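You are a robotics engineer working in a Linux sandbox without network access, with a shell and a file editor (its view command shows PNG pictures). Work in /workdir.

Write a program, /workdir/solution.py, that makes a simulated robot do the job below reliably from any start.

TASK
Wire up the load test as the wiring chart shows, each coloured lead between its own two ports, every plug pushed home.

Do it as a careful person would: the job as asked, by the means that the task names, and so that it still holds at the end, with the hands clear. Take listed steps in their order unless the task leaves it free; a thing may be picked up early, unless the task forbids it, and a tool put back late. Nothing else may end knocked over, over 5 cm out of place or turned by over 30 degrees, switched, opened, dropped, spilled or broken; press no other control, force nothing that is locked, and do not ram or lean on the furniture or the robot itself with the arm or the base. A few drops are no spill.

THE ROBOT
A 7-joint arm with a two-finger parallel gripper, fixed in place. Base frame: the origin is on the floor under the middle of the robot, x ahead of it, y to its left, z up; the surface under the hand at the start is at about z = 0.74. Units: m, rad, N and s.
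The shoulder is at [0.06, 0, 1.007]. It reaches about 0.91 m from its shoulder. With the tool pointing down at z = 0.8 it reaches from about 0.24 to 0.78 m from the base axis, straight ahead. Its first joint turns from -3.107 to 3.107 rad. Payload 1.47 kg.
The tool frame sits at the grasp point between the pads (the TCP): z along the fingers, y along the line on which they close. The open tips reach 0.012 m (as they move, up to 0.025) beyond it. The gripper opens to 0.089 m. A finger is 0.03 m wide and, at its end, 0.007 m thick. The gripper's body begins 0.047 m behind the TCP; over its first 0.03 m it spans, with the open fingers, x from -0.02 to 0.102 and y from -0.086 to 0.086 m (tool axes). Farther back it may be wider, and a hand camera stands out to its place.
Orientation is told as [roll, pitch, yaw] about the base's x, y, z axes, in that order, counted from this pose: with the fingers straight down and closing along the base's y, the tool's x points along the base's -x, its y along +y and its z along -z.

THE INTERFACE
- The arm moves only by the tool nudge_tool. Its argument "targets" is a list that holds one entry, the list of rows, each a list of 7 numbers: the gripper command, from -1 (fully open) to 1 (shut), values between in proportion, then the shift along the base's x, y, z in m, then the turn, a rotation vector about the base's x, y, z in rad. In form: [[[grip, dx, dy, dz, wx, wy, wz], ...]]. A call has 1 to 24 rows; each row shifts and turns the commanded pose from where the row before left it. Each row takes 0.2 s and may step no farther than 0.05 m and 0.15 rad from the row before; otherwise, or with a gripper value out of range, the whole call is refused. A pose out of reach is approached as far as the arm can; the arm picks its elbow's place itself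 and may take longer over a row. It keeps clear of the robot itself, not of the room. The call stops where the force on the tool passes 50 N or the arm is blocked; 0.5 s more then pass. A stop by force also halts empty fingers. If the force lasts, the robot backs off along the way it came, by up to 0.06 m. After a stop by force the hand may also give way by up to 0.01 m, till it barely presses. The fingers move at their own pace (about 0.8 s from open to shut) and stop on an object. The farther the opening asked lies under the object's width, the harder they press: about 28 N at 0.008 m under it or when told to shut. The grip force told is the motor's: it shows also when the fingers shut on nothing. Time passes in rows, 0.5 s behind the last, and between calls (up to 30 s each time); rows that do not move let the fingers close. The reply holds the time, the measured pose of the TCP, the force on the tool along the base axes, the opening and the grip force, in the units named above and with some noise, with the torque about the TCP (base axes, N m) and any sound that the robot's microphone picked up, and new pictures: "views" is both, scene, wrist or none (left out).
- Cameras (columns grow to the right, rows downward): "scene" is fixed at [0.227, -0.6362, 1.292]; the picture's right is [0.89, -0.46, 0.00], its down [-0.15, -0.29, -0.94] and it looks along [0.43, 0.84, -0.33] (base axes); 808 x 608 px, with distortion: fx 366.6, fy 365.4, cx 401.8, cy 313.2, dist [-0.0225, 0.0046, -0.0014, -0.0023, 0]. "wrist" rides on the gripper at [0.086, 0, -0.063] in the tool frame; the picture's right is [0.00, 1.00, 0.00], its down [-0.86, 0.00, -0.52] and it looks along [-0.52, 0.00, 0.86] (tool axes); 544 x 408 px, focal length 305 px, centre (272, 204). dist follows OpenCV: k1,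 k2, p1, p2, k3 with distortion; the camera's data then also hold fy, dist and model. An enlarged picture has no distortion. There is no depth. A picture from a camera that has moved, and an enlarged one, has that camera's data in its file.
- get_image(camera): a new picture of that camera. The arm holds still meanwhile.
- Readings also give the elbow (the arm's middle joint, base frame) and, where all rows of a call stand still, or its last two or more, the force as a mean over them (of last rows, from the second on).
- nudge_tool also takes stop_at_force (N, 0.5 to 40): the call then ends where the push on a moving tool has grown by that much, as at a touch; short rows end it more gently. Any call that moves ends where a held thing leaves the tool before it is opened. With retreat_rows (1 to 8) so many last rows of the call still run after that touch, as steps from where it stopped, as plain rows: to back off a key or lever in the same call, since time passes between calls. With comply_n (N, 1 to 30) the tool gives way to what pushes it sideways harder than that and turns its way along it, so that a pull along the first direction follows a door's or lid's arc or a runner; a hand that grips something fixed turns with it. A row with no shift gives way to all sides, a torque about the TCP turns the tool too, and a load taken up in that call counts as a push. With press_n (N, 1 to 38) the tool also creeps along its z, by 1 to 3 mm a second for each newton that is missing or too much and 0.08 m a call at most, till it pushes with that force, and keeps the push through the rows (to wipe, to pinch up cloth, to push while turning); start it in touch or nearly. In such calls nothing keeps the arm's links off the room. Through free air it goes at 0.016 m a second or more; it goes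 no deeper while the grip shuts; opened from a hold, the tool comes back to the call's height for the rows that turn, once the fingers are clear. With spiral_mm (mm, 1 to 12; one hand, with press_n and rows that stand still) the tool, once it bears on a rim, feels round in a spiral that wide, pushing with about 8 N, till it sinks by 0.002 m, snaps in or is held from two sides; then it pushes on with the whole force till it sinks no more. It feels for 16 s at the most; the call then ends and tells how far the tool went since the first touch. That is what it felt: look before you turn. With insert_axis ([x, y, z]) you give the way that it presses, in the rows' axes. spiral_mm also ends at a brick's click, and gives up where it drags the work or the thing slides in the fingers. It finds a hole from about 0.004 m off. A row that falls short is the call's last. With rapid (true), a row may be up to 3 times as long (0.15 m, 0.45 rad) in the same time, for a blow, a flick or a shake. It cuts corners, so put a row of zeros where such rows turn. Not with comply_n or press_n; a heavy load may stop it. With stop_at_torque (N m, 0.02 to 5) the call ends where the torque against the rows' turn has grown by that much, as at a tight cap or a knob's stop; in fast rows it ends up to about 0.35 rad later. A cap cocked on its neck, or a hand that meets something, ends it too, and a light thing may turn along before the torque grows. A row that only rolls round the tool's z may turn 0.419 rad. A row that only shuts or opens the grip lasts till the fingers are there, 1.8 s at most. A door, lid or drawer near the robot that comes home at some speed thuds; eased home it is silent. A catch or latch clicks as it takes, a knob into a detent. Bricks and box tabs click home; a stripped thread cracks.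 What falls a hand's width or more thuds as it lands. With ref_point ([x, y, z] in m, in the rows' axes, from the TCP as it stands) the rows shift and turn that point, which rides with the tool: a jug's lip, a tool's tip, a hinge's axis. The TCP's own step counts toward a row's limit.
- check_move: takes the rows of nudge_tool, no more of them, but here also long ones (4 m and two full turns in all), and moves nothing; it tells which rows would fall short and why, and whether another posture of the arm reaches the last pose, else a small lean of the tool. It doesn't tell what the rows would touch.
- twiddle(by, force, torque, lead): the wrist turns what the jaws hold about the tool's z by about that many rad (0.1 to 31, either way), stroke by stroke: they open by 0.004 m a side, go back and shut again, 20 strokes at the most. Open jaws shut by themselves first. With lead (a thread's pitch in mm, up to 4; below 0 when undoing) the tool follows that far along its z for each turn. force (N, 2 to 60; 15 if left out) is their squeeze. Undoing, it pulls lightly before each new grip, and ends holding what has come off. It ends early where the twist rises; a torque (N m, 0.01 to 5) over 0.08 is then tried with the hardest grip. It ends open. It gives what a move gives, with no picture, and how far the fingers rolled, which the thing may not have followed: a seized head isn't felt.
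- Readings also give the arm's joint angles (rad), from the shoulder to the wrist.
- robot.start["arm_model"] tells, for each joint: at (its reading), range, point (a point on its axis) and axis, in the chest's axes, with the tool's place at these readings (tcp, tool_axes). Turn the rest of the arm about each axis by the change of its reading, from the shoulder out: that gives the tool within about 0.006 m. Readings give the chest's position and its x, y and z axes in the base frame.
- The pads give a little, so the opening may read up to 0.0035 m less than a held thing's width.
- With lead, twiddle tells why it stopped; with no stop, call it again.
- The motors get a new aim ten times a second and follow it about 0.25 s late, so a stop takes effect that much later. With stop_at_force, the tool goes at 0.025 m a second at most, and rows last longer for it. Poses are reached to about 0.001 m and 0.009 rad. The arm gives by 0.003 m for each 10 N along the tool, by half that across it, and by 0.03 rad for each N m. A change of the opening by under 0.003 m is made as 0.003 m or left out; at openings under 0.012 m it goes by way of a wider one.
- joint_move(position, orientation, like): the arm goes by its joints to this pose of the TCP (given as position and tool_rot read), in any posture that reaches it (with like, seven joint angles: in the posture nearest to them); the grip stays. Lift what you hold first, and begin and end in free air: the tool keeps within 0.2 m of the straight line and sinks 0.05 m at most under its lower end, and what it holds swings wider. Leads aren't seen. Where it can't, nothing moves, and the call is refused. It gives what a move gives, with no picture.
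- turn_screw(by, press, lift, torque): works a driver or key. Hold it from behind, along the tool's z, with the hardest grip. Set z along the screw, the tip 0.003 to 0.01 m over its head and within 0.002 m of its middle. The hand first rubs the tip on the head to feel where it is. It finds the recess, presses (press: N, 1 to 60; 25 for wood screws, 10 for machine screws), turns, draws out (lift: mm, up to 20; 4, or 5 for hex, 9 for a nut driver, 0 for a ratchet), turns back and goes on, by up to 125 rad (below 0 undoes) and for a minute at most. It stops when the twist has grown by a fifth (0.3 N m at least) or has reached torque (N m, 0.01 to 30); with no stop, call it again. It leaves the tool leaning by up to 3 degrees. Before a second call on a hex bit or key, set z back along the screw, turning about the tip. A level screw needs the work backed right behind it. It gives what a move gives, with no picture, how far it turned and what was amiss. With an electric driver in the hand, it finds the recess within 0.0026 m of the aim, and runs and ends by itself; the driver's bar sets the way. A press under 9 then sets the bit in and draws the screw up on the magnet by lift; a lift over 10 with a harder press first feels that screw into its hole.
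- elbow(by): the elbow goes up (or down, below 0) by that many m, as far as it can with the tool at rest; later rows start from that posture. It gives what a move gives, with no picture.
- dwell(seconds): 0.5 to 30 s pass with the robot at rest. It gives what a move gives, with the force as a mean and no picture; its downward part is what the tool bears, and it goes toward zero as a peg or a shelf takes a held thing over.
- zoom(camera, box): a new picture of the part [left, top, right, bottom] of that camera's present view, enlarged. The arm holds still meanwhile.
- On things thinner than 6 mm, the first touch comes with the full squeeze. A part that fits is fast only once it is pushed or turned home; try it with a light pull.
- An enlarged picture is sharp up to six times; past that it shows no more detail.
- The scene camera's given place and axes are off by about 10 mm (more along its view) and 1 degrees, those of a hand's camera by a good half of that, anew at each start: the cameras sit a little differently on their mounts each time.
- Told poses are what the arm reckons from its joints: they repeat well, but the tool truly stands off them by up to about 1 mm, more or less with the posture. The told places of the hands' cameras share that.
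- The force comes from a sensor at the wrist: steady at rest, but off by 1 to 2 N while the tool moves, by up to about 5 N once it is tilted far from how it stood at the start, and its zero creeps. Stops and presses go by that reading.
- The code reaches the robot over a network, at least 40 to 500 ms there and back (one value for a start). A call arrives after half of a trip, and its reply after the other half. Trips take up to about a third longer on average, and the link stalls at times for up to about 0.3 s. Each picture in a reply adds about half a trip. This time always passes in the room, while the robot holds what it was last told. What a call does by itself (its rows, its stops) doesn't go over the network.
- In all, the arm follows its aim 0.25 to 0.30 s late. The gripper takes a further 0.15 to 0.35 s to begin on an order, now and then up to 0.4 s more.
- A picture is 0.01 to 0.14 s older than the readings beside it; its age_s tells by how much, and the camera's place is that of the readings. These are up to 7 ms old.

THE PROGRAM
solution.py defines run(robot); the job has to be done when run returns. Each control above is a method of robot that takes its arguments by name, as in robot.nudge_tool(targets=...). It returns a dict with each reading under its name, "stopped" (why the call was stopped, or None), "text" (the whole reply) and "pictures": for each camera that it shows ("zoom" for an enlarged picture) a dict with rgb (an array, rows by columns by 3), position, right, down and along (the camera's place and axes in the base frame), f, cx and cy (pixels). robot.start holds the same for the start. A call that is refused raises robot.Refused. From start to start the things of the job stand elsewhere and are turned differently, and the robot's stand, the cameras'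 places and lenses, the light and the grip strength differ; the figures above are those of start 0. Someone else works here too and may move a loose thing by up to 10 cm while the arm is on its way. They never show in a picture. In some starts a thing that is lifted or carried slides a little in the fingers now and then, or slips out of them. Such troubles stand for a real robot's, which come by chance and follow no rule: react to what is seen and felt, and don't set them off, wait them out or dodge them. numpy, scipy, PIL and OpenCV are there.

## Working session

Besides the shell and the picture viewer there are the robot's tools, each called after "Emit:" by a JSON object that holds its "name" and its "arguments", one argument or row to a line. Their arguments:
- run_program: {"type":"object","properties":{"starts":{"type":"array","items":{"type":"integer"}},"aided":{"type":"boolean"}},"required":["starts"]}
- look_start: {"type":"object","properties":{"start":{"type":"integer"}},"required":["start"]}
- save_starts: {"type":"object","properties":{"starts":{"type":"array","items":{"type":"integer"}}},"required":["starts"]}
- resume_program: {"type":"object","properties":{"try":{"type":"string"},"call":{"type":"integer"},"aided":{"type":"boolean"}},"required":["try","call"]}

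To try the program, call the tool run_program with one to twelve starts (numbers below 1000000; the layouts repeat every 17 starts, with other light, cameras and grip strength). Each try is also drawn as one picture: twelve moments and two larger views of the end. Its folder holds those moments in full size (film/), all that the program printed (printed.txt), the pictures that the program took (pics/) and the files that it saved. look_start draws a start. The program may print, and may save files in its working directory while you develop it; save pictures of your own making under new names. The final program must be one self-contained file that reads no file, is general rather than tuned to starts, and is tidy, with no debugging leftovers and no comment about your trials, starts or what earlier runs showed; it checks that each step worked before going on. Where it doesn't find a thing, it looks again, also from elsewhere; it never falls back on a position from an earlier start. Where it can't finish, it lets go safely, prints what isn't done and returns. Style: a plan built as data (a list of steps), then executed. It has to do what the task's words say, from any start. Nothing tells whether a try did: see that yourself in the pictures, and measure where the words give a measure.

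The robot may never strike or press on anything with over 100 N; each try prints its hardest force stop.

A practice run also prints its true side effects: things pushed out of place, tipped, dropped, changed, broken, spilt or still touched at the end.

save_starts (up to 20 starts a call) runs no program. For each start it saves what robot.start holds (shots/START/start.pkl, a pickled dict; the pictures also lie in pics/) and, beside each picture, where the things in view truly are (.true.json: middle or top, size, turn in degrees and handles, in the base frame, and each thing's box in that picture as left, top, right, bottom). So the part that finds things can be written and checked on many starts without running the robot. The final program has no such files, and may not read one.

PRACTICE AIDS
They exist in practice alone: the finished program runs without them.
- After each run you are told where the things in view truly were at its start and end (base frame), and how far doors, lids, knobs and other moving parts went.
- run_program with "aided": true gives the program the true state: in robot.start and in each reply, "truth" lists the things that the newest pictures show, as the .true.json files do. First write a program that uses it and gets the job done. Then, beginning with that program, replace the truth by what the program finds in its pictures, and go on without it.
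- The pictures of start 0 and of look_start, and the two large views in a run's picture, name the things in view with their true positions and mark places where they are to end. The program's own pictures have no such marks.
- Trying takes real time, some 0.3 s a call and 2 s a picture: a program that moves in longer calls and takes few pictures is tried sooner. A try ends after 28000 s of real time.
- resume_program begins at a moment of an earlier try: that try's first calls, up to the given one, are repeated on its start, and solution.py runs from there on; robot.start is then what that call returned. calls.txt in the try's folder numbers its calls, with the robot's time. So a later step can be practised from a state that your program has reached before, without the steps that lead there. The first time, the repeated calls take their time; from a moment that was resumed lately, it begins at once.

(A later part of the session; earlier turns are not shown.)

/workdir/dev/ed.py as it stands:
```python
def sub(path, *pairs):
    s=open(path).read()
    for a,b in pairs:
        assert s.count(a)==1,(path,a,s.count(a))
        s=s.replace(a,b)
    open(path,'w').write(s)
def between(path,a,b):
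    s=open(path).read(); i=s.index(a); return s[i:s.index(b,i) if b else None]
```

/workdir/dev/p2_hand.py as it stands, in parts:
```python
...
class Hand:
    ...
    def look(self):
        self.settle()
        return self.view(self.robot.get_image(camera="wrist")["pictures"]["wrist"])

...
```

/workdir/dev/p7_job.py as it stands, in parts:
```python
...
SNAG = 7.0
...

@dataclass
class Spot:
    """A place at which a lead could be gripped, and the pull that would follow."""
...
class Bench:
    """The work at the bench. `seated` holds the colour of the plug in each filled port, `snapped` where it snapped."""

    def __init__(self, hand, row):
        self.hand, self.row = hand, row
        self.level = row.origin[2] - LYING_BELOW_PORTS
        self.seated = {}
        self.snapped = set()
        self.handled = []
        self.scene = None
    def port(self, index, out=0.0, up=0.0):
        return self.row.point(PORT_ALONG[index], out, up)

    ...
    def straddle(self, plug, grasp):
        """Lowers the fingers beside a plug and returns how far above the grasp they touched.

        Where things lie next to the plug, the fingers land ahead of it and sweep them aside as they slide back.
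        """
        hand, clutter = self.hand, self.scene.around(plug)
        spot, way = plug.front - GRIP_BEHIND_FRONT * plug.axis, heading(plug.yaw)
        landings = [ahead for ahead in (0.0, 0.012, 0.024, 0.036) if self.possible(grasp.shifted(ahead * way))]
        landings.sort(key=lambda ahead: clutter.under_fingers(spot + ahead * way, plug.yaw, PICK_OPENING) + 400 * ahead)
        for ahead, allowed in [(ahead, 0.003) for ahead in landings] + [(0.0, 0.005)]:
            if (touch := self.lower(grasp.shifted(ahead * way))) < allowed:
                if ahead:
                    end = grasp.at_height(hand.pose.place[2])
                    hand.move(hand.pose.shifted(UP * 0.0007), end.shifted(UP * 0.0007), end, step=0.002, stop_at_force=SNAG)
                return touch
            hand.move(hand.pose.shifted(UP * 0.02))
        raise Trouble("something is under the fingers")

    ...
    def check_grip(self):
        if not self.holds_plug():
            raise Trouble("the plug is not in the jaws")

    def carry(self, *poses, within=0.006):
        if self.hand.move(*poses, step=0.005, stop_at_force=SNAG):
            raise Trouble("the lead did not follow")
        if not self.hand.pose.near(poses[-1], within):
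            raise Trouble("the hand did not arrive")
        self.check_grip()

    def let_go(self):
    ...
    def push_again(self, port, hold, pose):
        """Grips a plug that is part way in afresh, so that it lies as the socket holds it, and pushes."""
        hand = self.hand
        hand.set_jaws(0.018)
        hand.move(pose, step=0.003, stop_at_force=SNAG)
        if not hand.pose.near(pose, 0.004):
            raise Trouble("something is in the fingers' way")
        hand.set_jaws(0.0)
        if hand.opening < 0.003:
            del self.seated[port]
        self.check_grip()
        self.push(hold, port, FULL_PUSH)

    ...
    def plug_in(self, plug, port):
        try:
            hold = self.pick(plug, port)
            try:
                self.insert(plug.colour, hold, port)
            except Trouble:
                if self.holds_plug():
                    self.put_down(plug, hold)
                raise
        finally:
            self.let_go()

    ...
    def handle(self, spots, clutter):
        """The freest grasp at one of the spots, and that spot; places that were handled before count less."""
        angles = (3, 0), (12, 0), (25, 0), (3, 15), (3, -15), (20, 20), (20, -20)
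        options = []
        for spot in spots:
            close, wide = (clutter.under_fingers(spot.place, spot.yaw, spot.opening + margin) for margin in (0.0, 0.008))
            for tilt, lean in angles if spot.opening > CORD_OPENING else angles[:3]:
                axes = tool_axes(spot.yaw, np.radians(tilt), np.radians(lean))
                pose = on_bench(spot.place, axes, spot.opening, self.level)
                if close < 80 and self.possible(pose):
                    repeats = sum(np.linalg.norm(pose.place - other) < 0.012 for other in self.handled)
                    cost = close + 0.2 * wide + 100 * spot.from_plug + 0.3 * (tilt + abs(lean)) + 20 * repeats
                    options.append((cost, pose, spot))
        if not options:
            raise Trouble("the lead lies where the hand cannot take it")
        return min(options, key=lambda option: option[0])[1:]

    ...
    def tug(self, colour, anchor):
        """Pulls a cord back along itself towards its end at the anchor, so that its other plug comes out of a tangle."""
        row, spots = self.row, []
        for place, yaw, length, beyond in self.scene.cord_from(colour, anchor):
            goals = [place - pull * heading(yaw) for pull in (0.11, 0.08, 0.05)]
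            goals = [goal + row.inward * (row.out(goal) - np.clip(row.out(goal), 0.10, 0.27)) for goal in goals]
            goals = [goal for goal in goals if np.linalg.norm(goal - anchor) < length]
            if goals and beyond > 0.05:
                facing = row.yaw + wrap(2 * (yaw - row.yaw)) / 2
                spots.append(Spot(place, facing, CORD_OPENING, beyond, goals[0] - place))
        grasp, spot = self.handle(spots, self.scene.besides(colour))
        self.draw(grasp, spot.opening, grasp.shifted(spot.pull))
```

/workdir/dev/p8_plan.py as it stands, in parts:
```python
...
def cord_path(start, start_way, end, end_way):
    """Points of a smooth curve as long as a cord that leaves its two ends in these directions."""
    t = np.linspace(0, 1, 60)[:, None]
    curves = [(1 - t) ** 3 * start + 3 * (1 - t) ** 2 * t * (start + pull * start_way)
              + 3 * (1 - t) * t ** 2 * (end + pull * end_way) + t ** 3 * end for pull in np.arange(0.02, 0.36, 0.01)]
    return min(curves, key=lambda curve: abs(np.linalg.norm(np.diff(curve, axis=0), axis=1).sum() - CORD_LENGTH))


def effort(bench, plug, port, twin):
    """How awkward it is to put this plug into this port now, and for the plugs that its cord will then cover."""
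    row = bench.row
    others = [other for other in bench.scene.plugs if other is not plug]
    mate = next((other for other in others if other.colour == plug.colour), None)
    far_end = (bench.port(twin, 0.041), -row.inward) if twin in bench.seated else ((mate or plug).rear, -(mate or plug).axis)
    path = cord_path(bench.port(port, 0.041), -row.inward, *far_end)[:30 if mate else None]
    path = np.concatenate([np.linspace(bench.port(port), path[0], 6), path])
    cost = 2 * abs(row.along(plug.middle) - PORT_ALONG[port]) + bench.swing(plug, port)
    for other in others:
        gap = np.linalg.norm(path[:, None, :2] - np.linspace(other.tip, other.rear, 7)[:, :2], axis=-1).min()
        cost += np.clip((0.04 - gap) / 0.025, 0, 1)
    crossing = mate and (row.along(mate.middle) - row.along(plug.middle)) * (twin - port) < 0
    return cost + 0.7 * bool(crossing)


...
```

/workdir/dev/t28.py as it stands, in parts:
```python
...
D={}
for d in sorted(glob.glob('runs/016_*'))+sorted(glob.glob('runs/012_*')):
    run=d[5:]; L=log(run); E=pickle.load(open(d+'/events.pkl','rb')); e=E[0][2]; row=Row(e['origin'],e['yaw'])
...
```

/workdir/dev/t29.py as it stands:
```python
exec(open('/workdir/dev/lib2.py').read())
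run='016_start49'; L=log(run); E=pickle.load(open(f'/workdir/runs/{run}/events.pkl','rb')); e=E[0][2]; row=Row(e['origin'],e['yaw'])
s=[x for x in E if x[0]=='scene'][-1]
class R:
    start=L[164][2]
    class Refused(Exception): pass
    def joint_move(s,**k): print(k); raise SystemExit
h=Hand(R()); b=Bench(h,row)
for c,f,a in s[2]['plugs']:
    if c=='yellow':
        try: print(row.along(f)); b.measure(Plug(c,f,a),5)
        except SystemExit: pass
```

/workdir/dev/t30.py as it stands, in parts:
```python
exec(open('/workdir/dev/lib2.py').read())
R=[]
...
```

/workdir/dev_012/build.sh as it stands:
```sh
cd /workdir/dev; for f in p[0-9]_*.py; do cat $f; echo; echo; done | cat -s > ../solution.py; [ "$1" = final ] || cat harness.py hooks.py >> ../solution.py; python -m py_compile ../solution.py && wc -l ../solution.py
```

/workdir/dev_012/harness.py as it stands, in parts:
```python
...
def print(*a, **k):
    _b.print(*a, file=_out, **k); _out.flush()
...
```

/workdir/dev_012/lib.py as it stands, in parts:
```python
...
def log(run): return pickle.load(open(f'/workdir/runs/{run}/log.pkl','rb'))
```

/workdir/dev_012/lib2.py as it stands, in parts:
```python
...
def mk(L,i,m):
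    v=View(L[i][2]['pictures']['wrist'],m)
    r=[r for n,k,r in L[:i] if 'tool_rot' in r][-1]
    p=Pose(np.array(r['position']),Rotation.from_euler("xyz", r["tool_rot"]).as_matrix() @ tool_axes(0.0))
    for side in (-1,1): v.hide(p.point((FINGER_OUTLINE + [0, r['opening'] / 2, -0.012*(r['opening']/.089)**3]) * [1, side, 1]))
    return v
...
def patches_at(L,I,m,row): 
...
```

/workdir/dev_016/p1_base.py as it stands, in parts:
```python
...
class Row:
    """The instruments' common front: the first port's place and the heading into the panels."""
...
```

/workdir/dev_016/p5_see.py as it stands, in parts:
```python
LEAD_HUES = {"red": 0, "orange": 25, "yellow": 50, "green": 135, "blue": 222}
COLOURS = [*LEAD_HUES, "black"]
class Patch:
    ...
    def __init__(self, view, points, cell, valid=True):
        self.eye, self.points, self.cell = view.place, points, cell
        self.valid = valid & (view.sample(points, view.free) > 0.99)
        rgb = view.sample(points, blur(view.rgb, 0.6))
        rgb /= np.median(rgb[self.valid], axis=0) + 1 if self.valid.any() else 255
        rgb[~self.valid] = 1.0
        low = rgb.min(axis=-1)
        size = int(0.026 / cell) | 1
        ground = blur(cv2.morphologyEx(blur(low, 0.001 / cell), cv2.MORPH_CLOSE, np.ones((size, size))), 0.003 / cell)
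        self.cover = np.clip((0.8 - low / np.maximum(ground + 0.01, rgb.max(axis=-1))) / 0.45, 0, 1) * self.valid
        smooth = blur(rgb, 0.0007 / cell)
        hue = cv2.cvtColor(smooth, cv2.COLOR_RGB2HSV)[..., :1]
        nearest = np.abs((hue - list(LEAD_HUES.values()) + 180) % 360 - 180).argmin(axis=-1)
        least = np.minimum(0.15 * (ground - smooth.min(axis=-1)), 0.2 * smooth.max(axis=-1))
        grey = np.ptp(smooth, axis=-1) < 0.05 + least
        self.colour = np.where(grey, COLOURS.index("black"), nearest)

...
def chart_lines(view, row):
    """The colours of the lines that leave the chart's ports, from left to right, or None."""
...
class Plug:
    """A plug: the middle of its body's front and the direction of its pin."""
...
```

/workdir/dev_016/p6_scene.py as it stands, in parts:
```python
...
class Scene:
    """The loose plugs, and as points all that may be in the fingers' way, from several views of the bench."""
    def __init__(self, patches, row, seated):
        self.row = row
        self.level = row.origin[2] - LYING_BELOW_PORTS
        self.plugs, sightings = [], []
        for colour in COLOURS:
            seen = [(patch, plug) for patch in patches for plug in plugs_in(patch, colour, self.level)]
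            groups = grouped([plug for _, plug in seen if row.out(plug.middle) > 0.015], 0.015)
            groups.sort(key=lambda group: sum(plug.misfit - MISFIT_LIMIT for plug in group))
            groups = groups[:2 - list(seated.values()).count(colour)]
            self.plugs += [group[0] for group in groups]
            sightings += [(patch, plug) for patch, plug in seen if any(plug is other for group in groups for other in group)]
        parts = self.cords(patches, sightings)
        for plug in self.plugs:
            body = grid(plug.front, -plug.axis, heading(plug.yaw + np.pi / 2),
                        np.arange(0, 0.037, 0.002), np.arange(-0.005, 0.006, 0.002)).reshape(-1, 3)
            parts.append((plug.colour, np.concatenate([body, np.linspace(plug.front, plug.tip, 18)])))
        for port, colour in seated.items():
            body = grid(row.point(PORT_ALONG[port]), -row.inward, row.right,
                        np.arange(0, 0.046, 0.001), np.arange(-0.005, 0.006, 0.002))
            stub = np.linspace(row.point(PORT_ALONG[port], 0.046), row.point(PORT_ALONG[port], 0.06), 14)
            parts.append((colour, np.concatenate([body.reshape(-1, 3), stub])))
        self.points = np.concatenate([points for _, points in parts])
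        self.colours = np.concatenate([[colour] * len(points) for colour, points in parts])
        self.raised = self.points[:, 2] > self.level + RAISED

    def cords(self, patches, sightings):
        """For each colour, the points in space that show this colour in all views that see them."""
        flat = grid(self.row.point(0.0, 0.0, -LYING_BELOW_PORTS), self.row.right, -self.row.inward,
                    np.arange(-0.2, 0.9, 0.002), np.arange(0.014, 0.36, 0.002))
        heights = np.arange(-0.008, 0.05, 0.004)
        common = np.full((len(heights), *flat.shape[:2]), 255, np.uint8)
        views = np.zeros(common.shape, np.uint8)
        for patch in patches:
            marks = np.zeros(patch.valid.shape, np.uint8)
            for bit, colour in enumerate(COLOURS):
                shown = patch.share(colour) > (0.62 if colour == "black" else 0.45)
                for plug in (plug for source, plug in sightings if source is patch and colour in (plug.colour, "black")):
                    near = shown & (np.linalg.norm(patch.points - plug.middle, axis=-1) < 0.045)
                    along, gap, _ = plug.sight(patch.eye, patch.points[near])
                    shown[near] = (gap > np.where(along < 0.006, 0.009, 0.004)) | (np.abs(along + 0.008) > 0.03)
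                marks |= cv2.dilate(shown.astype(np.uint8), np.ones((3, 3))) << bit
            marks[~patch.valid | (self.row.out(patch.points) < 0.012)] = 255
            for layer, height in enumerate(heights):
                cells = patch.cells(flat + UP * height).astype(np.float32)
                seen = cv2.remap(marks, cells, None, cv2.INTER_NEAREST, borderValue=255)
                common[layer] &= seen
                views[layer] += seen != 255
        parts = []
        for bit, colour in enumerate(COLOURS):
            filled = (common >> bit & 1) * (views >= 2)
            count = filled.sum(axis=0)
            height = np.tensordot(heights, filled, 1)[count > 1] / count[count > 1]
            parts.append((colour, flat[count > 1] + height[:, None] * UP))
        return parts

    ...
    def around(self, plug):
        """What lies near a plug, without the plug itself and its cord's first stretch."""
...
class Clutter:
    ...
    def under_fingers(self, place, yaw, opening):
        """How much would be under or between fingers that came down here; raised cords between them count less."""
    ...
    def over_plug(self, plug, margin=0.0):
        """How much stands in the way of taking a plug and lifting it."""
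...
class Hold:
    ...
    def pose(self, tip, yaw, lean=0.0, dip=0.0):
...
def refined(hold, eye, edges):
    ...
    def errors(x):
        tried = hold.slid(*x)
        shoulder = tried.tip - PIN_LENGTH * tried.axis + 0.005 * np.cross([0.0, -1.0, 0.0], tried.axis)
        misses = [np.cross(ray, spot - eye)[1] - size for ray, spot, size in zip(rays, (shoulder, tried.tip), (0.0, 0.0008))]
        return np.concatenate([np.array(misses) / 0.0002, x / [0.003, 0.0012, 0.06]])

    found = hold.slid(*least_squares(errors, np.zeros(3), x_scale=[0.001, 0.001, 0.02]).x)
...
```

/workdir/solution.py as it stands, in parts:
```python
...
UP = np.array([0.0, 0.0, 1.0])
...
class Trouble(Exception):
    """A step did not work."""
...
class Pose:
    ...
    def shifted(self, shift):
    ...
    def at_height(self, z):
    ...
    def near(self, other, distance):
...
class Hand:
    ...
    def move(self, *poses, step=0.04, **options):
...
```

View /workdir/v/a.png

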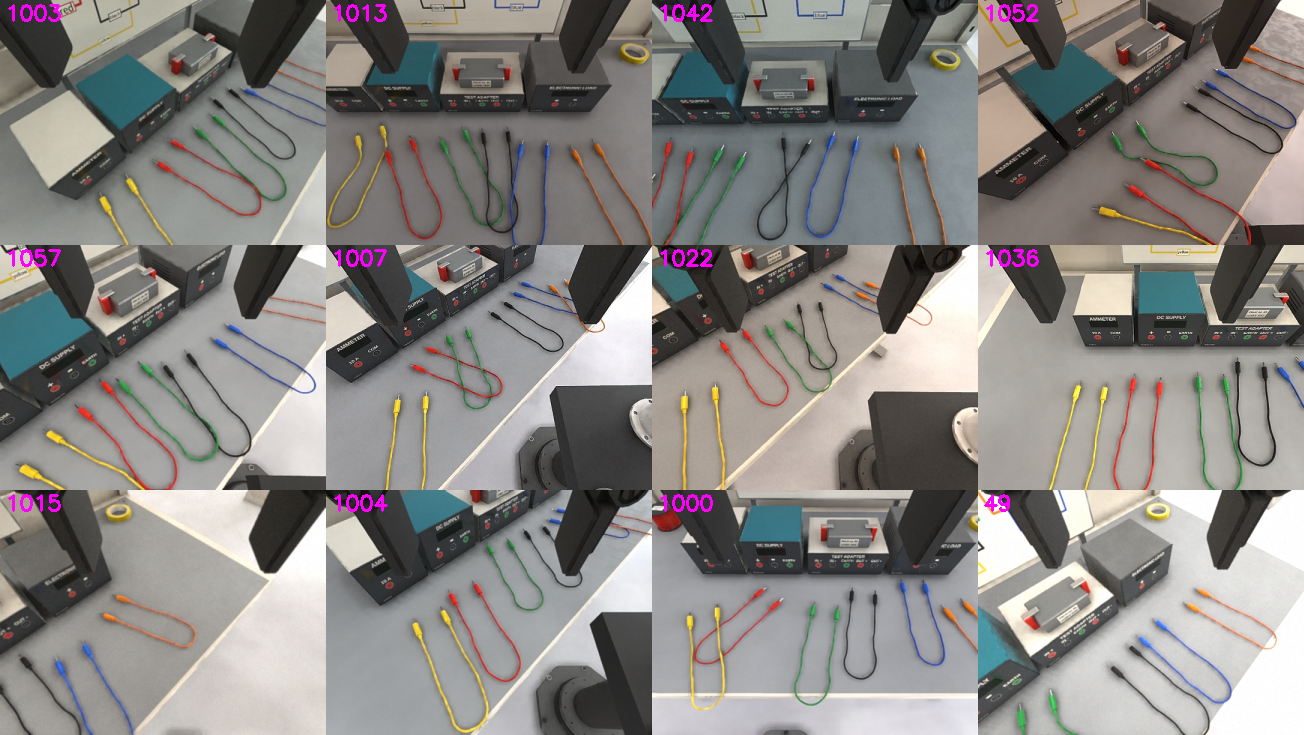

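```bash
cd /workdir && python - <<'EOF'
exec(open('dev/ed.py').read())
sub('dev/p5_see.py',
('LEAD_HUES = {"red": 0, "orange": 25, "yellow": 50, "green": 135, "blue": 222}','LEAD_HUES = {"red": 3, "orange": 27, "yellow": 49, "green": 133, "blue": 221}'),
("""        rgb /= np.median(rgb[self.valid], axis=0) + 1 if self.valid.any() else 255
""","""        glare = np.clip((rgb[..., :1] - 242) / 10, 0, 1)
        rgb /= np.median(rgb[self.valid], axis=0) + 1 if self.valid.any() else 255
"""),
("""[..., :1]
        nearest""","""[..., :1] - 8 * glare  # Overexposed orange looks yellower.
        nearest"""))
EOF
bash dev/build.sh; cat > dev/t31.py <<'EOF'
exec(open('/workdir/dev/lib2.py').read())
import glob
from multiprocessing import Pool
def one(d):
    run=d[5:]; L=log(run); E=pickle.load(open(d+'/events.pkl','rb')); e=E[0][2]; row=Row(e['origin'],e['yaw'])
    s=[x for x in E if x[0]=='scene'][0]
    I=[i for i,(n,k,r) in enumerate(L) if n=='get_image' and i<s[1]]
    ch=chart_lines(mk(L,I[-7],e['mount']),row)
    sc=Scene(patches_at(L,I[-6:],e['mount'],row),row,{})
    return run,ch==('red', 'yellow', 'red', 'black', 'green', 'yellow', 'black', 'green', 'orange', 'blue', 'orange', 'blue'),len(sc.plugs),[round(sc.around(p).over_plug(p)) for p in sc.plugs]
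with Pool(4) as p:
    for r in p.map(one,sorted(glob.glob('runs/016_*'))+sorted(glob.glob('runs/012_*'))): print(*r)
EOF
python dev/t31.py
```

```text
1418 ../solution.py
016_start34 True 12 [0, 0, 0, 2, 1, 0, 0, 0, 0, 0, 0, 0]
016_start36 True 12 [0, 0, 0, 0, 6, 0, 0, 0, 0, 0, 0, 0]
016_start37 True 12 [0, 0, 2, 4, 0, 0, 0, 0, 0, 0, 0, 0]
016_start39 True 12 [0, 0, 1, 2, 2, 3, 0, 0, 0, 0, 0, 0]
016_start40 True 12 [0, 0, 1, 2, 3, 4, 0, 0, 0, 0, 0, 0]
016_start43 True 12 [3, 0, 0, 1, 0, 0, 0, 0, 0, 0, 0, 0]
016_start45 True 12 [0, 0, 0, 0, 0, 2, 0, 0, 0, 0, 0, 0]
016_start46 True 12 [23, 0, 0, 3, 0, 3, 0, 0, 0, 0, 0, 0]
016_start47 True 12 [1, 0, 0, 63, 0, 1, 0, 0, 0, 0, 0, 0]
016_start48 True 12 [0, 0, 5, 5, 0, 0, 0, 0, 0, 0, 0, 0]
016_start49 True 12 [31, 0, 1, 1, 0, 0, 0, 0, 0, 0, 0, 0]
016_start50 True 12 [0, 0, 0, 33, 0, 1, 0, 0, 0, 0, 0, 0]
012_start18 True 12 [0, 0, 24, 2, 0, 1, 0, 0, 0, 0, 0, 0]
012_start19 True 12 [0, 0, 0, 0, 2, 5, 0, 0, 0, 0, 0, 0]
012_start21 True 12 [0, 0, 5, 0, 2, 0, 0, 0, 0, 0, 0, 0]
012_start23 True 12 [0, 0, 0, 1, 3, 4, 0, 0, 0, 0, 0, 0]
012_start24 True 12 [0, 0, 24, 1, 0, 4, 0, 0, 0, 0, 0, 0]
012_start25 True 12 [0, 0, 0, 0, 0, 3, 0, 0, 0, 0, 0, 0]
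012_start27 True 12 [0, 14, 0, 2, 0, 0, 0, 1, 0, 0, 0, 0]
012_start28 True 12 [0, 0, 0, 2, 0, 2, 0, 0, 0, 0, 0, 0]
012_start29 True 12 [24, 0, 0, 3, 3, 0, 0, 0, 0, 0, 0, 0]
012_start30 True 12 [0, 0, 0, 56, 0, 1, 0, 0, 0, 0, 0, 0]
012_start31 True 12 [0, 0, 5, 4, 0, 0, 0, 0, 0, 0, 0, 0]
012_start32 True 12 [17, 2, 0, 1, 2, 2, 0, 0, 0, 0, 0, 0]
```

```bash
cd /workdir && python - <<'EOF'
exec(open('dev/ed.py').read())
sub('dev/p6_scene.py',
("""        self.colours = np.concatenate([[colour] * len(points) for colour, points in parts])
""","""        self.colours = np.repeat([colour for colour, _ in parts], [len(points) for _, points in parts])
"""),
("""            sightings += [(patch, plug) for patch, plug in seen if any(plug is other for group in groups for other in group)]
""","""            sightings += [(patch, plug) for patch, plug in seen if any(plug in group for group in groups)]
"""),
("""        misses = [np.cross(ray, spot - eye)[1] - size for ray, spot, size in zip(rays, (shoulder, tried.tip), (0.0, 0.0008))]
""","""        misses = [np.cross(ray, spot - eye)[1] - size
                  for ray, spot, size in zip(rays, (shoulder, tried.tip), (0.0, 0.0008))]
"""))
sub('dev/p5_see.py',("@dataclass\nclass Plug:","@dataclass(eq=False)\nclass Plug:"))
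sub('dev/p7_job.py',
("        if hand.opening < 0.003:\n","        if hand.opening < 0.005:\n"),
('''    """The work at the bench. `seated` holds the colour of the plug in each filled port, `snapped` where it snapped."""''',
 '''    """The work at the bench. `seated` holds each filled port's colour, `snapped` the ports where a snap was heard."""'''),
("""                    end = grasp.at_height(hand.pose.place[2])
                    hand.move(hand.pose.shifted(UP * 0.0007), end.shifted(UP * 0.0007), end, step=0.002, stop_at_force=SNAG)
""","""                    end, clear = grasp.at_height(hand.pose.place[2]), UP * 0.0007
                    hand.move(hand.pose.shifted(clear), end.shifted(clear), end, step=0.002, stop_at_force=SNAG)
"""),
("""            close, wide = (clutter.under_fingers(spot.place, spot.yaw, spot.opening + margin) for margin in (0.0, 0.008))
""","""            close, wide = (clutter.under_fingers(spot.place, spot.yaw, spot.opening + more) for more in (0.0, 0.008))
"""),
('''"""Pulls a cord back along itself towards its end at the anchor, so that its other plug comes out of a tangle."""''',
 '''"""Pulls a cord back along itself towards its end at the anchor, to bring its other plug out of a tangle."""'''),
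("""        if self.hand.move(*poses, step=0.005, stop_at_force=SNAG):
            raise Trouble("the lead did not follow")
        if not self.hand.pose.near(poses[-1], within):
            raise Trouble("the hand did not arrive")
        self.check_grip()
""","""        stopped = self.hand.move(*poses, step=0.005, stop_at_force=SNAG)
        self.check_grip()
        if stopped or not self.hand.pose.near(poses[-1], within):
            raise Trouble("the lead did not follow")
"""))
sub('dev/p8_plan.py',
("""    far_end = (bench.port(twin, 0.041), -row.inward) if twin in bench.seated else ((mate or plug).rear, -(mate or plug).axis)
    path = cord_path(bench.port(port, 0.041), -row.inward, *far_end)[:30 if mate else None]
""","""    plugged, far = (Plug(plug.colour, bench.port(end), row.inward) for end in (port, twin))
    far = mate or far
    path = cord_path(plugged.rear, -plugged.axis, far.rear, -far.axis)[:30 if mate else None]
"""),
("""    except Trouble:
        step.setbacks += 1
""","""    except (Trouble, bench.hand.robot.Refused):
        step.setbacks += 1
"""))
EOF
bash dev/build.sh final; awk 'length>120{print FILENAME": "FNR": "$0}' solution.py; python - <<'EOF'
import ast,re
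src=open('/workdir/solution.py').read(); t=ast.parse(src)
names=[n.name for n in ast.walk(t) if isinstance(n,(ast.FunctionDef,ast.ClassDef))]+[x.id for n in t.body if isinstance(n,ast.Assign) for x in n.targets]+[a.asname or a.name for n in t.body if isinstance(n,(ast.Import,ast.ImportFrom)) for a in n.names]
print([n for n in names if len(re.findall(r'\b'+n+r'\b',src))<2])
EOF
bash dev/build.sh; python dev/t26.py 013_start28:114:blue:11 | cut -c1-200
```

```text
1325 ../solution.py
solution.py: 669:                 for plug in (plug for source, plug in sightings if source is patch and colour in (plug.colour, "black")):
['__str__']
1419 ../solution.py
013_start28:114:blue:11 {4: 'green', 2: 'red', 1: 'yellow', 0: 'red', 3: 'black', 7: 'green', 5: 'yellow', 8: 'orange', 11: 'blue', 10: 'orange', 6: 'black'} [('blue', np.float64(0.04))] 61 [(np.float
```

```bash
cd /workdir && python - <<'EOF'
exec(open('dev/ed.py').read())
sub('dev/p6_scene.py',
("""            marks = np.zeros(patch.valid.shape, np.uint8)
""","""            marks = np.zeros(patch.valid.shape, np.uint8)
            plugs = [plug for source, plug in sightings if source is patch]
"""),
("""(plug for source, plug in sightings if source is patch and colour in (plug.colour, "black")):""","""(plug for plug in plugs if colour in (plug.colour, "black")):"""))
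EOF
bash dev/build.sh; python dev/t31.py | head -4; python dev/t29.py 2>&1 | tail -1
```

```text
1420 ../solution.py
016_start34 True 12 [0, 0, 0, 2, 1, 0, 0, 0, 0, 0, 0, 0]
016_start36 True 12 [0, 0, 0, 0, 6, 0, 0, 0, 0, 0, 0, 0]
016_start37 True 12 [0, 0, 2, 4, 0, 0, 0, 0, 0, 0, 0, 0]
016_start39 True 12 [0, 0, 1, 2, 2, 3, 0, 0, 0, 0, 0, 0]
{'position': [0.06241892921314409, 0.3599918732158572, 1.007], 'orientation': [0.0, -0.15, 1.1140770284191541], 'like': [1.564077028419154, -0.3, 0.0, 2.2, 0.0, 1.0, -2.7]}
```

Emit:
{"name": "run_program", "arguments": {
  "starts": [52,55,58,59,60,61,62,63,64,66,57,53]
}}

```text
start 52: the program ran to its end; ended at 1394 s after 827 calls; force stops 0; side effects: none; picture: runs/025_start52/film.png
truly, at the start (base frame, m): red lead middle [0.093, 0.484, 0.742]; red plug middle [0.201, 0.577, 0.746], turned -63.0 degrees; red plug middle [0.231, 0.517, 0.746], turned -63.0 degrees; yellow lead middle [0.013, 0.552, 0.742]; yellow plug middle [0.117, 0.649, 0.746], turned -61.0 degrees; yellow plug middle [0.15, 0.59, 0.746], turned -61.0 degrees; black lead middle [0.332, 0.289, 0.742]; black plug middle [0.452, 0.365, 0.746], turned -71.0 degrees; black plug middle [0.474, 0.301, 0.746], turned -71.0 degrees; green lead middle [0.261, 0.406, 0.742]; green plug middle [0.379, 0.485, 0.746], turned -70.0 degrees; green plug middle [0.403, 0.421, 0.746], turned -70.0 degrees; orange lead middle [0.512, 0.005, 0.743]; orange plug middle [0.538, 0.144, 0.746], turned -27.0 degrees; orange plug middle [0.601, 0.118, 0.746], turned -24.0 degrees; blue lead middle [0.5, 0.122, 0.742]
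truly, at the end (base frame, m): red lead middle [0.173, 0.552, 0.759]; red plug middle [0.199, 0.709, 0.786], turned -45.0 degrees; red plug middle [0.302, 0.606, 0.786], turned -45.0 degrees; yellow lead middle [0.247, 0.491, 0.765]; yellow plug middle [0.234, 0.673, 0.786], turned -45.0 degrees; yellow plug middle [0.426, 0.481, 0.786], turned -45.0 degrees; black lead middle [0.3, 0.422, 0.762]; black plug middle [0.334, 0.575, 0.786], turned -45.0 degrees; black plug middle [0.455, 0.451, 0.786], turned -45.0 degrees; green lead middle [0.328, 0.395, 0.76]; green plug middle [0.366, 0.543, 0.786], turned -45.0 degrees; green plug middle [0.485, 0.422, 0.786], turned -45.0 degrees; orange lead middle [0.48, 0.242, 0.763]; orange plug middle [0.516, 0.393, 0.786], turned -45.0 degrees; orange plug middle [0.634, 0.274, 0.786], turned -45.0 degrees; blue lead middle [0.512, 0.212, 0.761]

start 55: the program ran to its end; ended at 1737 s after 951 calls; force stops 5, the hardest at 72 N; side effects: none; picture: runs/025_start55/film.png
truly, at the start (base frame, m): red lead middle [0.193, 0.445, 0.744]; red plug middle [0.22, 0.584, 0.746], turned -25.0 degrees; red plug middle [0.281, 0.557, 0.746], turned -23.0 degrees; yellow lead middle [-0.018, 0.563, 0.742]; yellow plug middle [0.115, 0.613, 0.746], turned -83.0 degrees; yellow plug middle [0.123, 0.546, 0.746], turned -83.0 degrees; black lead middle [0.351, 0.245, 0.742]; black plug middle [0.421, 0.369, 0.746], turned -43.0 degrees; black plug middle [0.47, 0.323, 0.746], turned -43.0 degrees; green lead middle [0.2, 0.435, 0.744]; green plug middle [0.318, 0.508, 0.747], turned -66.0 degrees; green plug middle [0.343, 0.452, 0.746], turned -71.0 degrees; orange lead middle [0.44, 0.07, 0.743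]; orange plug middle [0.557, 0.15, 0.747], turned -65.0 degrees; orange plug middle [0.582, 0.086, 0.746], turned -70.0 degrees; blue lead middle [0.486, 0.147, 0.743]
truly, at the end (base frame, m): red lead middle [0.167, 0.555, 0.76]; red plug middle [0.199, 0.709, 0.786], turned -45.0 degrees; red plug middle [0.302, 0.606, 0.786], turned -45.0 degrees; yellow lead middle [0.237, 0.513, 0.774]; yellow plug middle [0.235, 0.673, 0.786], turned -45.0 degrees; yellow plug middle [0.426, 0.482, 0.786], turned -45.0 degrees; black lead middle [0.307, 0.417, 0.761]; black plug middle [0.334, 0.575, 0.786], turned -45.0 degrees; black plug middle [0.456, 0.452, 0.786], turned -45.0 degrees; green lead middle [0.322, 0.405, 0.761]; green plug middle [0.366, 0.543, 0.786], turned -45.0 degrees; green plug middle [0.486, 0.423, 0.786], turned -45.0 degrees; orange lead middle [0.486, 0.281, 0.765]; orange plug middle [0.515, 0.392, 0.786], turned -45.0 degrees; orange plug middle [0.634, 0.274, 0.786], turned -45.0 degrees; blue lead middle [0.512, 0.216, 0.756]

start 58: the program ran to its end; ended at 1379 s after 860 calls; force stops 0; side effects: none; picture: runs/025_start58/film.png
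truly, at the start (base frame, m): red lead middle [0.051, 0.566, 0.743]; red plug middle [0.146, 0.672, 0.746], turned -57.0 degrees; red plug middle [0.184, 0.615, 0.746], turned -57.0 degrees; yellow lead middle [-0.082, 0.56, 0.742]; yellow plug middle [0.029, 0.647, 0.746], turned -65.0 degrees; yellow plug middle [0.061, 0.58, 0.746], turned -69.0 degrees; black lead middle [0.32, 0.305, 0.742]; black plug middle [0.357, 0.443, 0.746], turned -29.0 degrees; black plug middle [0.417, 0.409, 0.746], turned -29.0 degrees; green lead middle [0.166, 0.458, 0.742]; green plug middle [0.274, 0.551, 0.746], turned -63.0 degrees; green plug middle [0.305, 0.491, 0.746], turned -63.0 degrees; orange lead middle [0.39, 0.107, 0.742]; orange plug middle [0.485, 0.206, 0.747], turned -52.0 degrees; orange plug middle [0.528, 0.153, 0.746], turned -53.0 degrees; blue lead middle [0.417, 0.167, 0.744]
truly, at the end (base frame, m): red lead middle [0.087, 0.633, 0.762]; red plug middle [0.129, 0.78, 0.786], turned -45.0 degrees; red plug middle [0.231, 0.677, 0.786], turned -45.0 degrees; yellow lead middle [0.175, 0.566, 0.763]; yellow plug middle [0.164, 0.744, 0.786], turned -45.0 degrees; yellow plug middle [0.356, 0.552, 0.786], turned -45.0 degrees; black lead middle [0.23, 0.492, 0.762]; black plug middle [0.263, 0.644, 0.786], turned -45.0 degrees; black plug middle [0.386, 0.523, 0.786], turned -45.0 degrees; green lead middle [0.254, 0.471, 0.76]; green plug middle [0.295, 0.613, 0.786], turned -45.0 degrees; green plug middle [0.415, 0.493, 0.786], turned -45.0 degrees; orange lead middle [0.42, 0.325, 0.765]; orange plug middle [0.445, 0.464, 0.786], turned -45.0 degrees; orange plug middle [0.564, 0.345, 0.786], turned -45.0 degrees; blue lead middle [0.432, 0.306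, 0.756]

start 59: the program ran to its end; ended at 1647 s after 930 calls; force stops 0; side effects: none; picture: runs/025_start59/film.png
truly, at the start (base frame, m): red lead middle [0.372, 0.341, 0.742]; red plug middle [0.507, 0.384, 0.746], turned -86.0 degrees; red plug middle [0.512, 0.316, 0.746], turned -86.0 degrees; yellow lead middle [0.374, 0.525, 0.742]; yellow plug middle [0.516, 0.532, 0.746], turned -101.0 degrees; yellow plug middle [0.503, 0.465, 0.746], turned -101.0 degrees; black lead middle [0.391, 0.065, 0.743]; black plug middle [0.528, 0.109, 0.746], turned -86.0 degrees; black plug middle [0.529, 0.041, 0.746], turned -88.0 degrees; green lead middle [0.347, 0.217, 0.742]; green plug middle [0.484, 0.256, 0.746], turned -88.0 degrees; green plug middle [0.486, 0.188, 0.746], turned -88.0 degrees; orange lead middle [0.328, -0.128, 0.742]; orange plug middle [0.47, -0.143, 0.746], turned -110.0 degrees; orange plug middle [0.447, -0.207, 0.746], turned -110.0 degrees; blue lead middle [0.308, 0.001, 0.743]
truly, at the end (base frame, m): red lead middle [0.479, 0.413, 0.761]; yellow lead middle [0.482, 0.332, 0.774]; yellow plug middle [0.592, 0.189, 0.786], turned -90.0 degrees; black lead middle [0.504, 0.194, 0.768]; black plug middle [0.592, 0.147, 0.786], turned -90.0 degrees; green lead middle [0.461, 0.196, 0.763]; green plug middle [0.592, 0.105, 0.786], turned -90.0 degrees; orange lead middle [0.462, -0.028, 0.759]; orange plug middle [0.592, 0.063, 0.786], turned -90.0 degrees; orange plug middle [0.592, -0.105, 0.786], turned -90.0 degrees; blue lead middle [0.509, 0.005, 0.771]; blue plug middle [0.592, 0.021, 0.786], turned -90.0 degrees; blue plug middle [0.592, -0.155, 0.786], turned -91.0 degrees

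start 60: the program ran to its end; ended at 2140 s after 1181 calls; force stops 1, the hardest at 65 N; side effects: none; picture: runs/025_start60/film.png
truly, at the start (base frame, m): red lead middle [0.131, 0.354, 0.743]; red plug middle [0.159, 0.498, 0.746], turned -25.0 degrees; red plug middle [0.221, 0.458, 0.747], turned -22.0 degrees; yellow lead middle [0.05, 0.572, 0.742]; yellow plug middle [0.125, 0.693, 0.746], turned -46.0 degrees; yellow plug middle [0.173, 0.644, 0.746], turned -46.0 degrees; black lead middle [0.221, 0.377, 0.743]; black plug middle [0.337, 0.459, 0.746], turned -68.0 degrees; black plug middle [0.362, 0.396, 0.746], turned -68.0 degrees; green lead middle [0.13, 0.505, 0.743]; green plug middle [0.234, 0.599, 0.746], turned -62.0 degrees; green plug middle [0.265, 0.539, 0.746], turned -63.0 degrees; orange lead middle [0.427, 0.125, 0.743]; orange plug middle [0.531, 0.23, 0.746], turned -58.0 degrees; orange plug middle [0.557, 0.165, 0.746], turned -52.0 degrees; blue lead middle [0.403, 0.161, 0.744]
truly, at the end (base frame, m): red lead middle [0.099, 0.633, 0.761]; red plug middle [0.129, 0.78, 0.786], turned -45.0 degrees; red plug middle [0.231, 0.676, 0.786], turned -45.0 degrees; yellow lead middle [0.184, 0.56, 0.769]; yellow plug middle [0.164, 0.744, 0.786], turned -45.0 degrees; yellow plug middle [0.356, 0.552, 0.786], turned -45.0 degrees; black lead middle [0.229, 0.507, 0.762]; black plug middle [0.263, 0.645, 0.786], turned -45.0 degrees; black plug middle [0.385, 0.523, 0.786], turned -45.0 degrees; green lead middle [0.257, 0.473, 0.756]; green plug middle [0.295, 0.613, 0.786], turned -45.0 degrees; green plug middle [0.415, 0.493, 0.786], turned -45.0 degrees; orange lead middle [0.409, 0.313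, 0.763]; orange plug middle [0.445, 0.463, 0.786], turned -45.0 degrees; orange plug middle [0.564, 0.345, 0.786], turned -45.0 degrees; blue lead middle [0.437, 0.287, 0.761]

start 61: the program ran to its end; ended at 2355 s after 1288 calls; force stops 1, the hardest at 50 N; side effects: none; picture: runs/025_start61/film.png
truly, at the start (base frame, m): red lead middle [0.362, 0.158, 0.742]; red plug middle [0.464, 0.257, 0.746], turned -60.0 degrees; red plug middle [0.498, 0.198, 0.746], turned -60.0 degrees; yellow lead middle [0.394, 0.313, 0.742]; yellow plug middle [0.509, 0.355, 0.746], turned -61.0 degrees; yellow plug middle [0.542, 0.295, 0.746], turned -61.0 degrees; black lead middle [0.383, -0.044, 0.745]; black plug middle [0.519, 0.001, 0.746], turned -80.0 degrees; black plug middle [0.524, -0.07, 0.746], turned -88.0 degrees; green lead middle [0.389, 0.016, 0.742]; green plug middle [0.494, 0.112, 0.746], turned -61.0 degrees; green plug middle [0.527, 0.052, 0.746], turned -63.0 degrees; orange lead middle [0.342, -0.317, 0.742]; orange plug middle [0.467, -0.247, 0.746], turned -75.0 degrees; orange plug middle [0.485, -0.313, 0.746], turned -75.0 degrees; blue lead middle [0.347, -0.111, 0.743]
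truly, at the end (base frame, m): red lead middle [0.459, 0.336, 0.761]; red plug middle [0.592, 0.41, 0.786], turned -90.0 degrees; red plug middle [0.592, 0.265, 0.786], turned -90.0 degrees; yellow lead middle [0.476, 0.239, 0.765]; yellow plug middle [0.592, 0.36, 0.786], turned -90.0 degrees; yellow plug middle [0.592, 0.089, 0.786], turned -90.0 degrees; black lead middle [0.484, 0.079, 0.766]; black plug middle [0.592, 0.219, 0.786], turned -89.0 degrees; black plug middle [0.592, 0.046, 0.786], turned -89.0 degrees; green lead middle [0.461, 0.094, 0.759]; green plug middle [0.591, 0.175, 0.786], turned -90.0 degrees; green plug middle [0.592, 0.005, 0.786], turned -90.0 degrees; orange lead middle [0.462, -0.134, 0.761]; orange plug middle [0.592, -0.037, 0.786], turned -90.0 degrees; blue lead middle [0.462, -0.159, 0.765]; blue plug middle [0.592, -0.079, 0.786], turned -90.0 degrees

start 62: the program ran to its end; ended at 1754 s after 1093 calls; force stops 5, the hardest at 75 N; side effects: none; picture: runs/025_start62/film.png
truly, at the start (base frame, m): red lead middle [0.163, 0.474, 0.742]; red plug middle [0.183, 0.613, 0.746], turned -25.0 degrees; red plug middle [0.245, 0.592, 0.746], turned -24.0 degrees; yellow lead middle [0.006, 0.553, 0.742]; yellow plug middle [0.051, 0.688, 0.746], turned -32.0 degrees; yellow plug middle [0.109, 0.652, 0.746], turned -32.0 degrees; black lead middle [0.377, 0.259, 0.743]; black plug middle [0.419, 0.395, 0.746], turned -30.0 degrees; black plug middle [0.478, 0.36, 0.746], turned -34.0 degrees; green lead middle [0.215, 0.458, 0.744]; green plug middle [0.34, 0.528, 0.746], turned -75.0 degrees; green plug middle [0.357, 0.461, 0.746], turned -70.0 degrees; orange lead middle [0.442, 0.03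, 0.742]; orange plug middle [0.487, 0.165, 0.746], turned -32.0 degrees; orange plug middle [0.545, 0.129, 0.746], turned -32.0 degrees; blue lead middle [0.413, 0.203, 0.743]
truly, at the end (base frame, m): red lead middle [0.125, 0.595, 0.761]; red plug middle [0.163, 0.743, 0.786], turned -45.0 degrees; red plug middle [0.267, 0.642, 0.786], turned -45.0 degrees; yellow lead middle [0.229, 0.546, 0.772]; yellow plug middle [0.391, 0.517, 0.786], turned -45.0 degrees; yellow plug middle [0.2, 0.709, 0.786], turned -45.0 degrees; black lead middle [0.342, 0.437, 0.772]; black plug middle [0.299, 0.61, 0.786], turned -44.0 degrees; black plug middle [0.42, 0.487, 0.786], turned -45.0 degrees; green lead middle [0.3, 0.425, 0.757]; green plug middle [0.33, 0.578, 0.786], turned -45.0 degrees; green plug middle [0.451, 0.458, 0.786], turned -45.0 degrees; orange lead middle [0.439, 0.292, 0.768]; orange plug middle [0.48, 0.428, 0.786], turned -45.0 degrees; orange plug middle [0.599, 0.309, 0.786], turned -45.0 degrees; blue lead middle [0.487, 0.238, 0.761]

start 63: the program ran to its end; ended at 1435 s after 872 calls; force stops 0; side effects: none; picture: runs/025_start63/film.png
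truly, at the start (base frame, m): red lead middle [0.058, 0.398, 0.741]; red plug middle [0.15, 0.508, 0.747], turned -55.0 degrees; red plug middle [0.19, 0.449, 0.746], turned -50.0 degrees; yellow lead middle [-0.02, 0.548, 0.742]; yellow plug middle [0.022, 0.684, 0.746], turned -31.0 degrees; yellow plug middle [0.08, 0.649, 0.746], turned -31.0 degrees; black lead middle [0.289, 0.356, 0.742]; black plug middle [0.352, 0.484, 0.746], turned -40.0 degrees; black plug middle [0.404, 0.44, 0.746], turned -40.0 degrees; green lead middle [0.138, 0.464, 0.742]; green plug middle [0.224, 0.578, 0.746], turned -52.0 degrees; green plug middle [0.267, 0.525, 0.746], turned -52.0 degrees; orange lead middle [0.501, 0.12, 0.742]; orange plug middle [0.524, 0.26, 0.746], turned -23.0 degrees; orange plug middle [0.587, 0.233, 0.746], turned -23.0 degrees; blue lead middle [0.303, 0.243, 0.742]
truly, at the end (base frame, m): red lead middle [0.093, 0.633, 0.757]; red plug middle [0.128, 0.779, 0.786], turned -45.0 degrees; red plug middle [0.231, 0.677, 0.786], turned -45.0 degrees; yellow lead middle [0.201, 0.602, 0.762]; yellow plug middle [0.355, 0.552, 0.786], turned -46.0 degrees; yellow plug middle [0.164, 0.744, 0.786], turned -45.0 degrees; black lead middle [0.258, 0.488, 0.765]; black plug middle [0.385, 0.522, 0.786], turned -45.0 degrees; black plug middle [0.263, 0.645, 0.786], turned -45.0 degrees; green lead middle [0.254, 0.47, 0.76]; green plug middle [0.295, 0.613, 0.786], turned -45.0 degrees; green plug middle [0.414, 0.493, 0.786], turned -45.0 degrees; orange lead middle [0.441, 0.306, 0.765]; orange plug middle [0.564, 0.345, 0.786], turned -45.0 degrees; orange plug middle [0.444, 0.463, 0.785], turned -45.0 degrees; blue lead middle [0.439, 0.286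, 0.761]

start 64: the program ran to its end; ended at 2144 s after 1069 calls; force stops 0; side effects: none; picture: runs/025_start64/film.png
truly, at the start (base frame, m): red lead middle [0.348, 0.298, 0.743]; red plug middle [0.489, 0.283, 0.746], turned -105.0 degrees; red plug middle [0.466, 0.22, 0.746], turned -110.0 degrees; yellow lead middle [0.38, 0.358, 0.743]; yellow plug middle [0.483, 0.455, 0.746], turned -63.0 degrees; yellow plug middle [0.516, 0.396, 0.746], turned -67.0 degrees; black lead middle [0.408, -0.029, 0.742]; black plug middle [0.529, 0.046, 0.746], turned -72.0 degrees; black plug middle [0.55, -0.019, 0.746], turned -72.0 degrees; green lead middle [0.343, 0.154, 0.742]; green plug middle [0.48, 0.116, 0.746], turned -119.0 degrees; green plug middle [0.447, 0.057, 0.746], turned -119.0 degrees; orange lead middle [0.292, -0.199, 0.742]; orange plug middle [0.433, -0.221, 0.746], turned -113.0 degrees; orange plug middle [0.407, -0.284, 0.746], turned -113.0 degrees; blue lead middle [0.37, -0.19, 0.747]
truly, at the end (base frame, m): red lead middle [0.484, 0.338, 0.778]; red plug middle [0.592, 0.265, 0.786], turned -90.0 degrees; yellow lead middle [0.476, 0.219, 0.764]; yellow plug middle [0.593, 0.36, 0.786], turned -90.0 degrees; yellow plug middle [0.592, 0.089, 0.786], turned -90.0 degrees; black lead middle [0.48, 0.105, 0.765]; black plug middle [0.591, 0.047, 0.786], turned -90.0 degrees; black plug middle [0.593, 0.22, 0.786], turned -90.0 degrees; green lead middle [0.461, 0.095, 0.761]; green plug middle [0.592, 0.175, 0.786], turned -90.0 degrees; green plug middle [0.592, 0.005, 0.786], turned -90.0 degrees; orange lead middle [0.462, -0.135, 0.762]; orange plug middle [0.592, -0.037, 0.786], turned -90.0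 degrees; orange plug middle [0.592, -0.205, 0.786], turned -90.0 degrees; blue lead middle [0.463, -0.157, 0.762]; blue plug middle [0.592, -0.079, 0.786], turned -90.0 degrees

start 66: the program ran to its end; ended at 1697 s after 897 calls; force stops 0; side effects: none; picture: runs/025_start66/film.png
truly, at the start (base frame, m): red lead middle [0.185, 0.326, 0.742]; red plug middle [0.229, 0.461, 0.746], turned -32.0 degrees; red plug middle [0.287, 0.425, 0.746], turned -32.0 degrees; yellow lead middle [0.12, 0.394, 0.742]; yellow plug middle [0.124, 0.537, 0.746], turned -15.0 degrees; yellow plug middle [0.19, 0.518, 0.746], turned -15.0 degrees; black lead middle [0.385, 0.181, 0.742]; black plug middle [0.445, 0.309, 0.746], turned -39.0 degrees; black plug middle [0.498, 0.267, 0.746], turned -39.0 degrees; green lead middle [0.292, 0.369, 0.742]; green plug middle [0.345, 0.507, 0.746], turned -63.0 degrees; green plug middle [0.377, 0.447, 0.746], turned -63.0 degrees; orange lead middle [0.581, -0.032, 0.742]; orange plug middle [0.633, 0.1, 0.746], turned -35.0 degrees; orange plug middle [0.688, 0.061, 0.746], turned -35.0 degrees; blue lead middle [0.455, 0.117, 0.742]
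truly, at the end (base frame, m): red lead middle [0.211, 0.53, 0.761]; red plug middle [0.336, 0.57, 0.786], turned -45.0 degrees; red plug middle [0.235, 0.673, 0.786], turned -45.0 degrees; yellow lead middle [0.288, 0.454, 0.761]; yellow plug middle [0.269, 0.637, 0.786], turned -45.0 degrees; yellow plug middle [0.462, 0.447, 0.786], turned -45.0 degrees; black lead middle [0.345, 0.382, 0.758]; black plug middle [0.369, 0.539, 0.786], turned -45.0 degrees; black plug middle [0.491, 0.417, 0.786], turned -45.0 degrees; green lead middle [0.383, 0.351, 0.76]; green plug middle [0.401, 0.507, 0.786], turned -45.0 degrees; green plug middle [0.521, 0.387, 0.786], turned -45.0 degrees; orange lead middle [0.533, 0.212, 0.769]; orange plug middle [0.551, 0.357, 0.786], turned 137.0 degrees; orange plug middle [0.67, 0.239, 0.786], turned -45.0 degrees; blue lead middle [0.538, 0.194, 0.764]

start 57: the program ran to its end; ended at 4875 s after 2800 calls; force stops 0; side effects: none; picture: runs/025_start57/film.png
truly, at the start (base frame, m): red lead middle [0.393, 0.358, 0.742]; red plug middle [0.52, 0.421, 0.746], turned -77.0 degrees; red plug middle [0.535, 0.355, 0.746], turned -78.0 degrees; yellow lead middle [0.346, 0.588, 0.742]; yellow plug middle [0.483, 0.551, 0.746], turned -119.0 degrees; yellow plug middle [0.451, 0.491, 0.746], turned -119.0 degrees; black lead middle [0.405, 0.05, 0.744]; black plug middle [0.542, 0.085, 0.746], turned -93.0 degrees; black plug middle [0.539, 0.017, 0.746], turned -93.0 degrees; green lead middle [0.377, 0.15, 0.742]; green plug middle [0.501, 0.22, 0.746], turned -74.0 degrees; green plug middle [0.519, 0.155, 0.746], turned -74.0 degrees; orange lead middle [0.42, -0.266, 0.742]; orange plug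 middle [0.551, -0.21, 0.746], turned -80.0 degrees; orange plug middle [0.562, -0.277, 0.746], turned -80.0 degrees; blue lead middle [0.302, -0.008, 0.742]
truly, at the end (base frame, m): red lead middle [0.463, 0.419, 0.759]; red plug middle [0.593, 0.51, 0.786], turned -90.0 degrees; red plug middle [0.591, 0.365, 0.786], turned -90.0 degrees; yellow lead middle [0.474, 0.321, 0.763]; yellow plug middle [0.593, 0.46, 0.786], turned -90.0 degrees; yellow plug middle [0.592, 0.189, 0.786], turned -90.0 degrees; black lead middle [0.512, 0.181, 0.776]; black plug middle [0.592, 0.319, 0.786], turned -89.0 degrees; black plug middle [0.592, 0.147, 0.786], turned -90.0 degrees; green lead middle [0.463, 0.194, 0.756]; green plug middle [0.592, 0.275, 0.786], turned -90.0 degrees; green plug middle [0.592, 0.105, 0.786], turned -90.0 degrees; orange lead middle [0.53, 0.038, 0.792]; orange plug middle [0.534, 0.086, 0.746], turned -61.0 degrees; orange plug middle [0.592, -0.105, 0.786], turned -91.0 degrees; blue lead middle [0.522, 0.008, 0.773]

start 53: the program ran to its end; ended at 1261 s after 788 calls; force stops 0; side effects: none; picture: runs/025_start53/film.png
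truly, at the start (base frame, m): red lead middle [0.205, 0.496, 0.742]; red plug middle [0.29, 0.61, 0.746], turned -51.0 degrees; red plug middle [0.333, 0.557, 0.746], turned -51.0 degrees; yellow lead middle [0.012, 0.579, 0.742]; yellow plug middle [0.13, 0.658, 0.746], turned -70.0 degrees; yellow plug middle [0.154, 0.594, 0.746], turned -70.0 degrees; black lead middle [0.314, 0.351, 0.743]; black plug middle [0.444, 0.411, 0.746], turned -77.0 degrees; black plug middle [0.455, 0.343, 0.746], turned -81.0 degrees; green lead middle [0.245, 0.386, 0.743]; green plug middle [0.345, 0.493, 0.746], turned -58.0 degrees; green plug middle [0.373, 0.437, 0.747], turned -49.0 degrees; orange lead middle [0.46, 0.076, 0.741]; orange plug middle [0.509, 0.209, 0.746], turned -37.0 degrees; orange plug middle [0.566, 0.171, 0.746], turned -34.0 degrees; blue lead middle [0.492, 0.191, 0.742]
truly, at the end (base frame, m): red lead middle [0.224, 0.595, 0.76]; red plug middle [0.337, 0.642, 0.786], turned -45.0 degrees; red plug middle [0.234, 0.743, 0.786], turned -45.0 degrees; yellow lead middle [0.284, 0.543, 0.772]; yellow plug middle [0.461, 0.517, 0.786], turned -45.0 degrees; yellow plug middle [0.27, 0.709, 0.786], turned -45.0 degrees; black lead middle [0.35, 0.467, 0.765]; black plug middle [0.491, 0.487, 0.786], turned -45.0 degrees; black plug middle [0.369, 0.61, 0.786], turned -45.0 degrees; green lead middle [0.361, 0.433, 0.76]; green plug middle [0.401, 0.578, 0.786], turned -45.0 degrees; green plug middle [0.52, 0.457, 0.786], turned -45.0 degrees; orange lead middle [0.514, 0.278, 0.763]; orange plug middle [0.551, 0.428, 0.786], turned -45.0 degrees; orange plug middle [0.669, 0.309, 0.786], turned -45.0 degrees; blue lead middle [0.546, 0.247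, 0.762]
```

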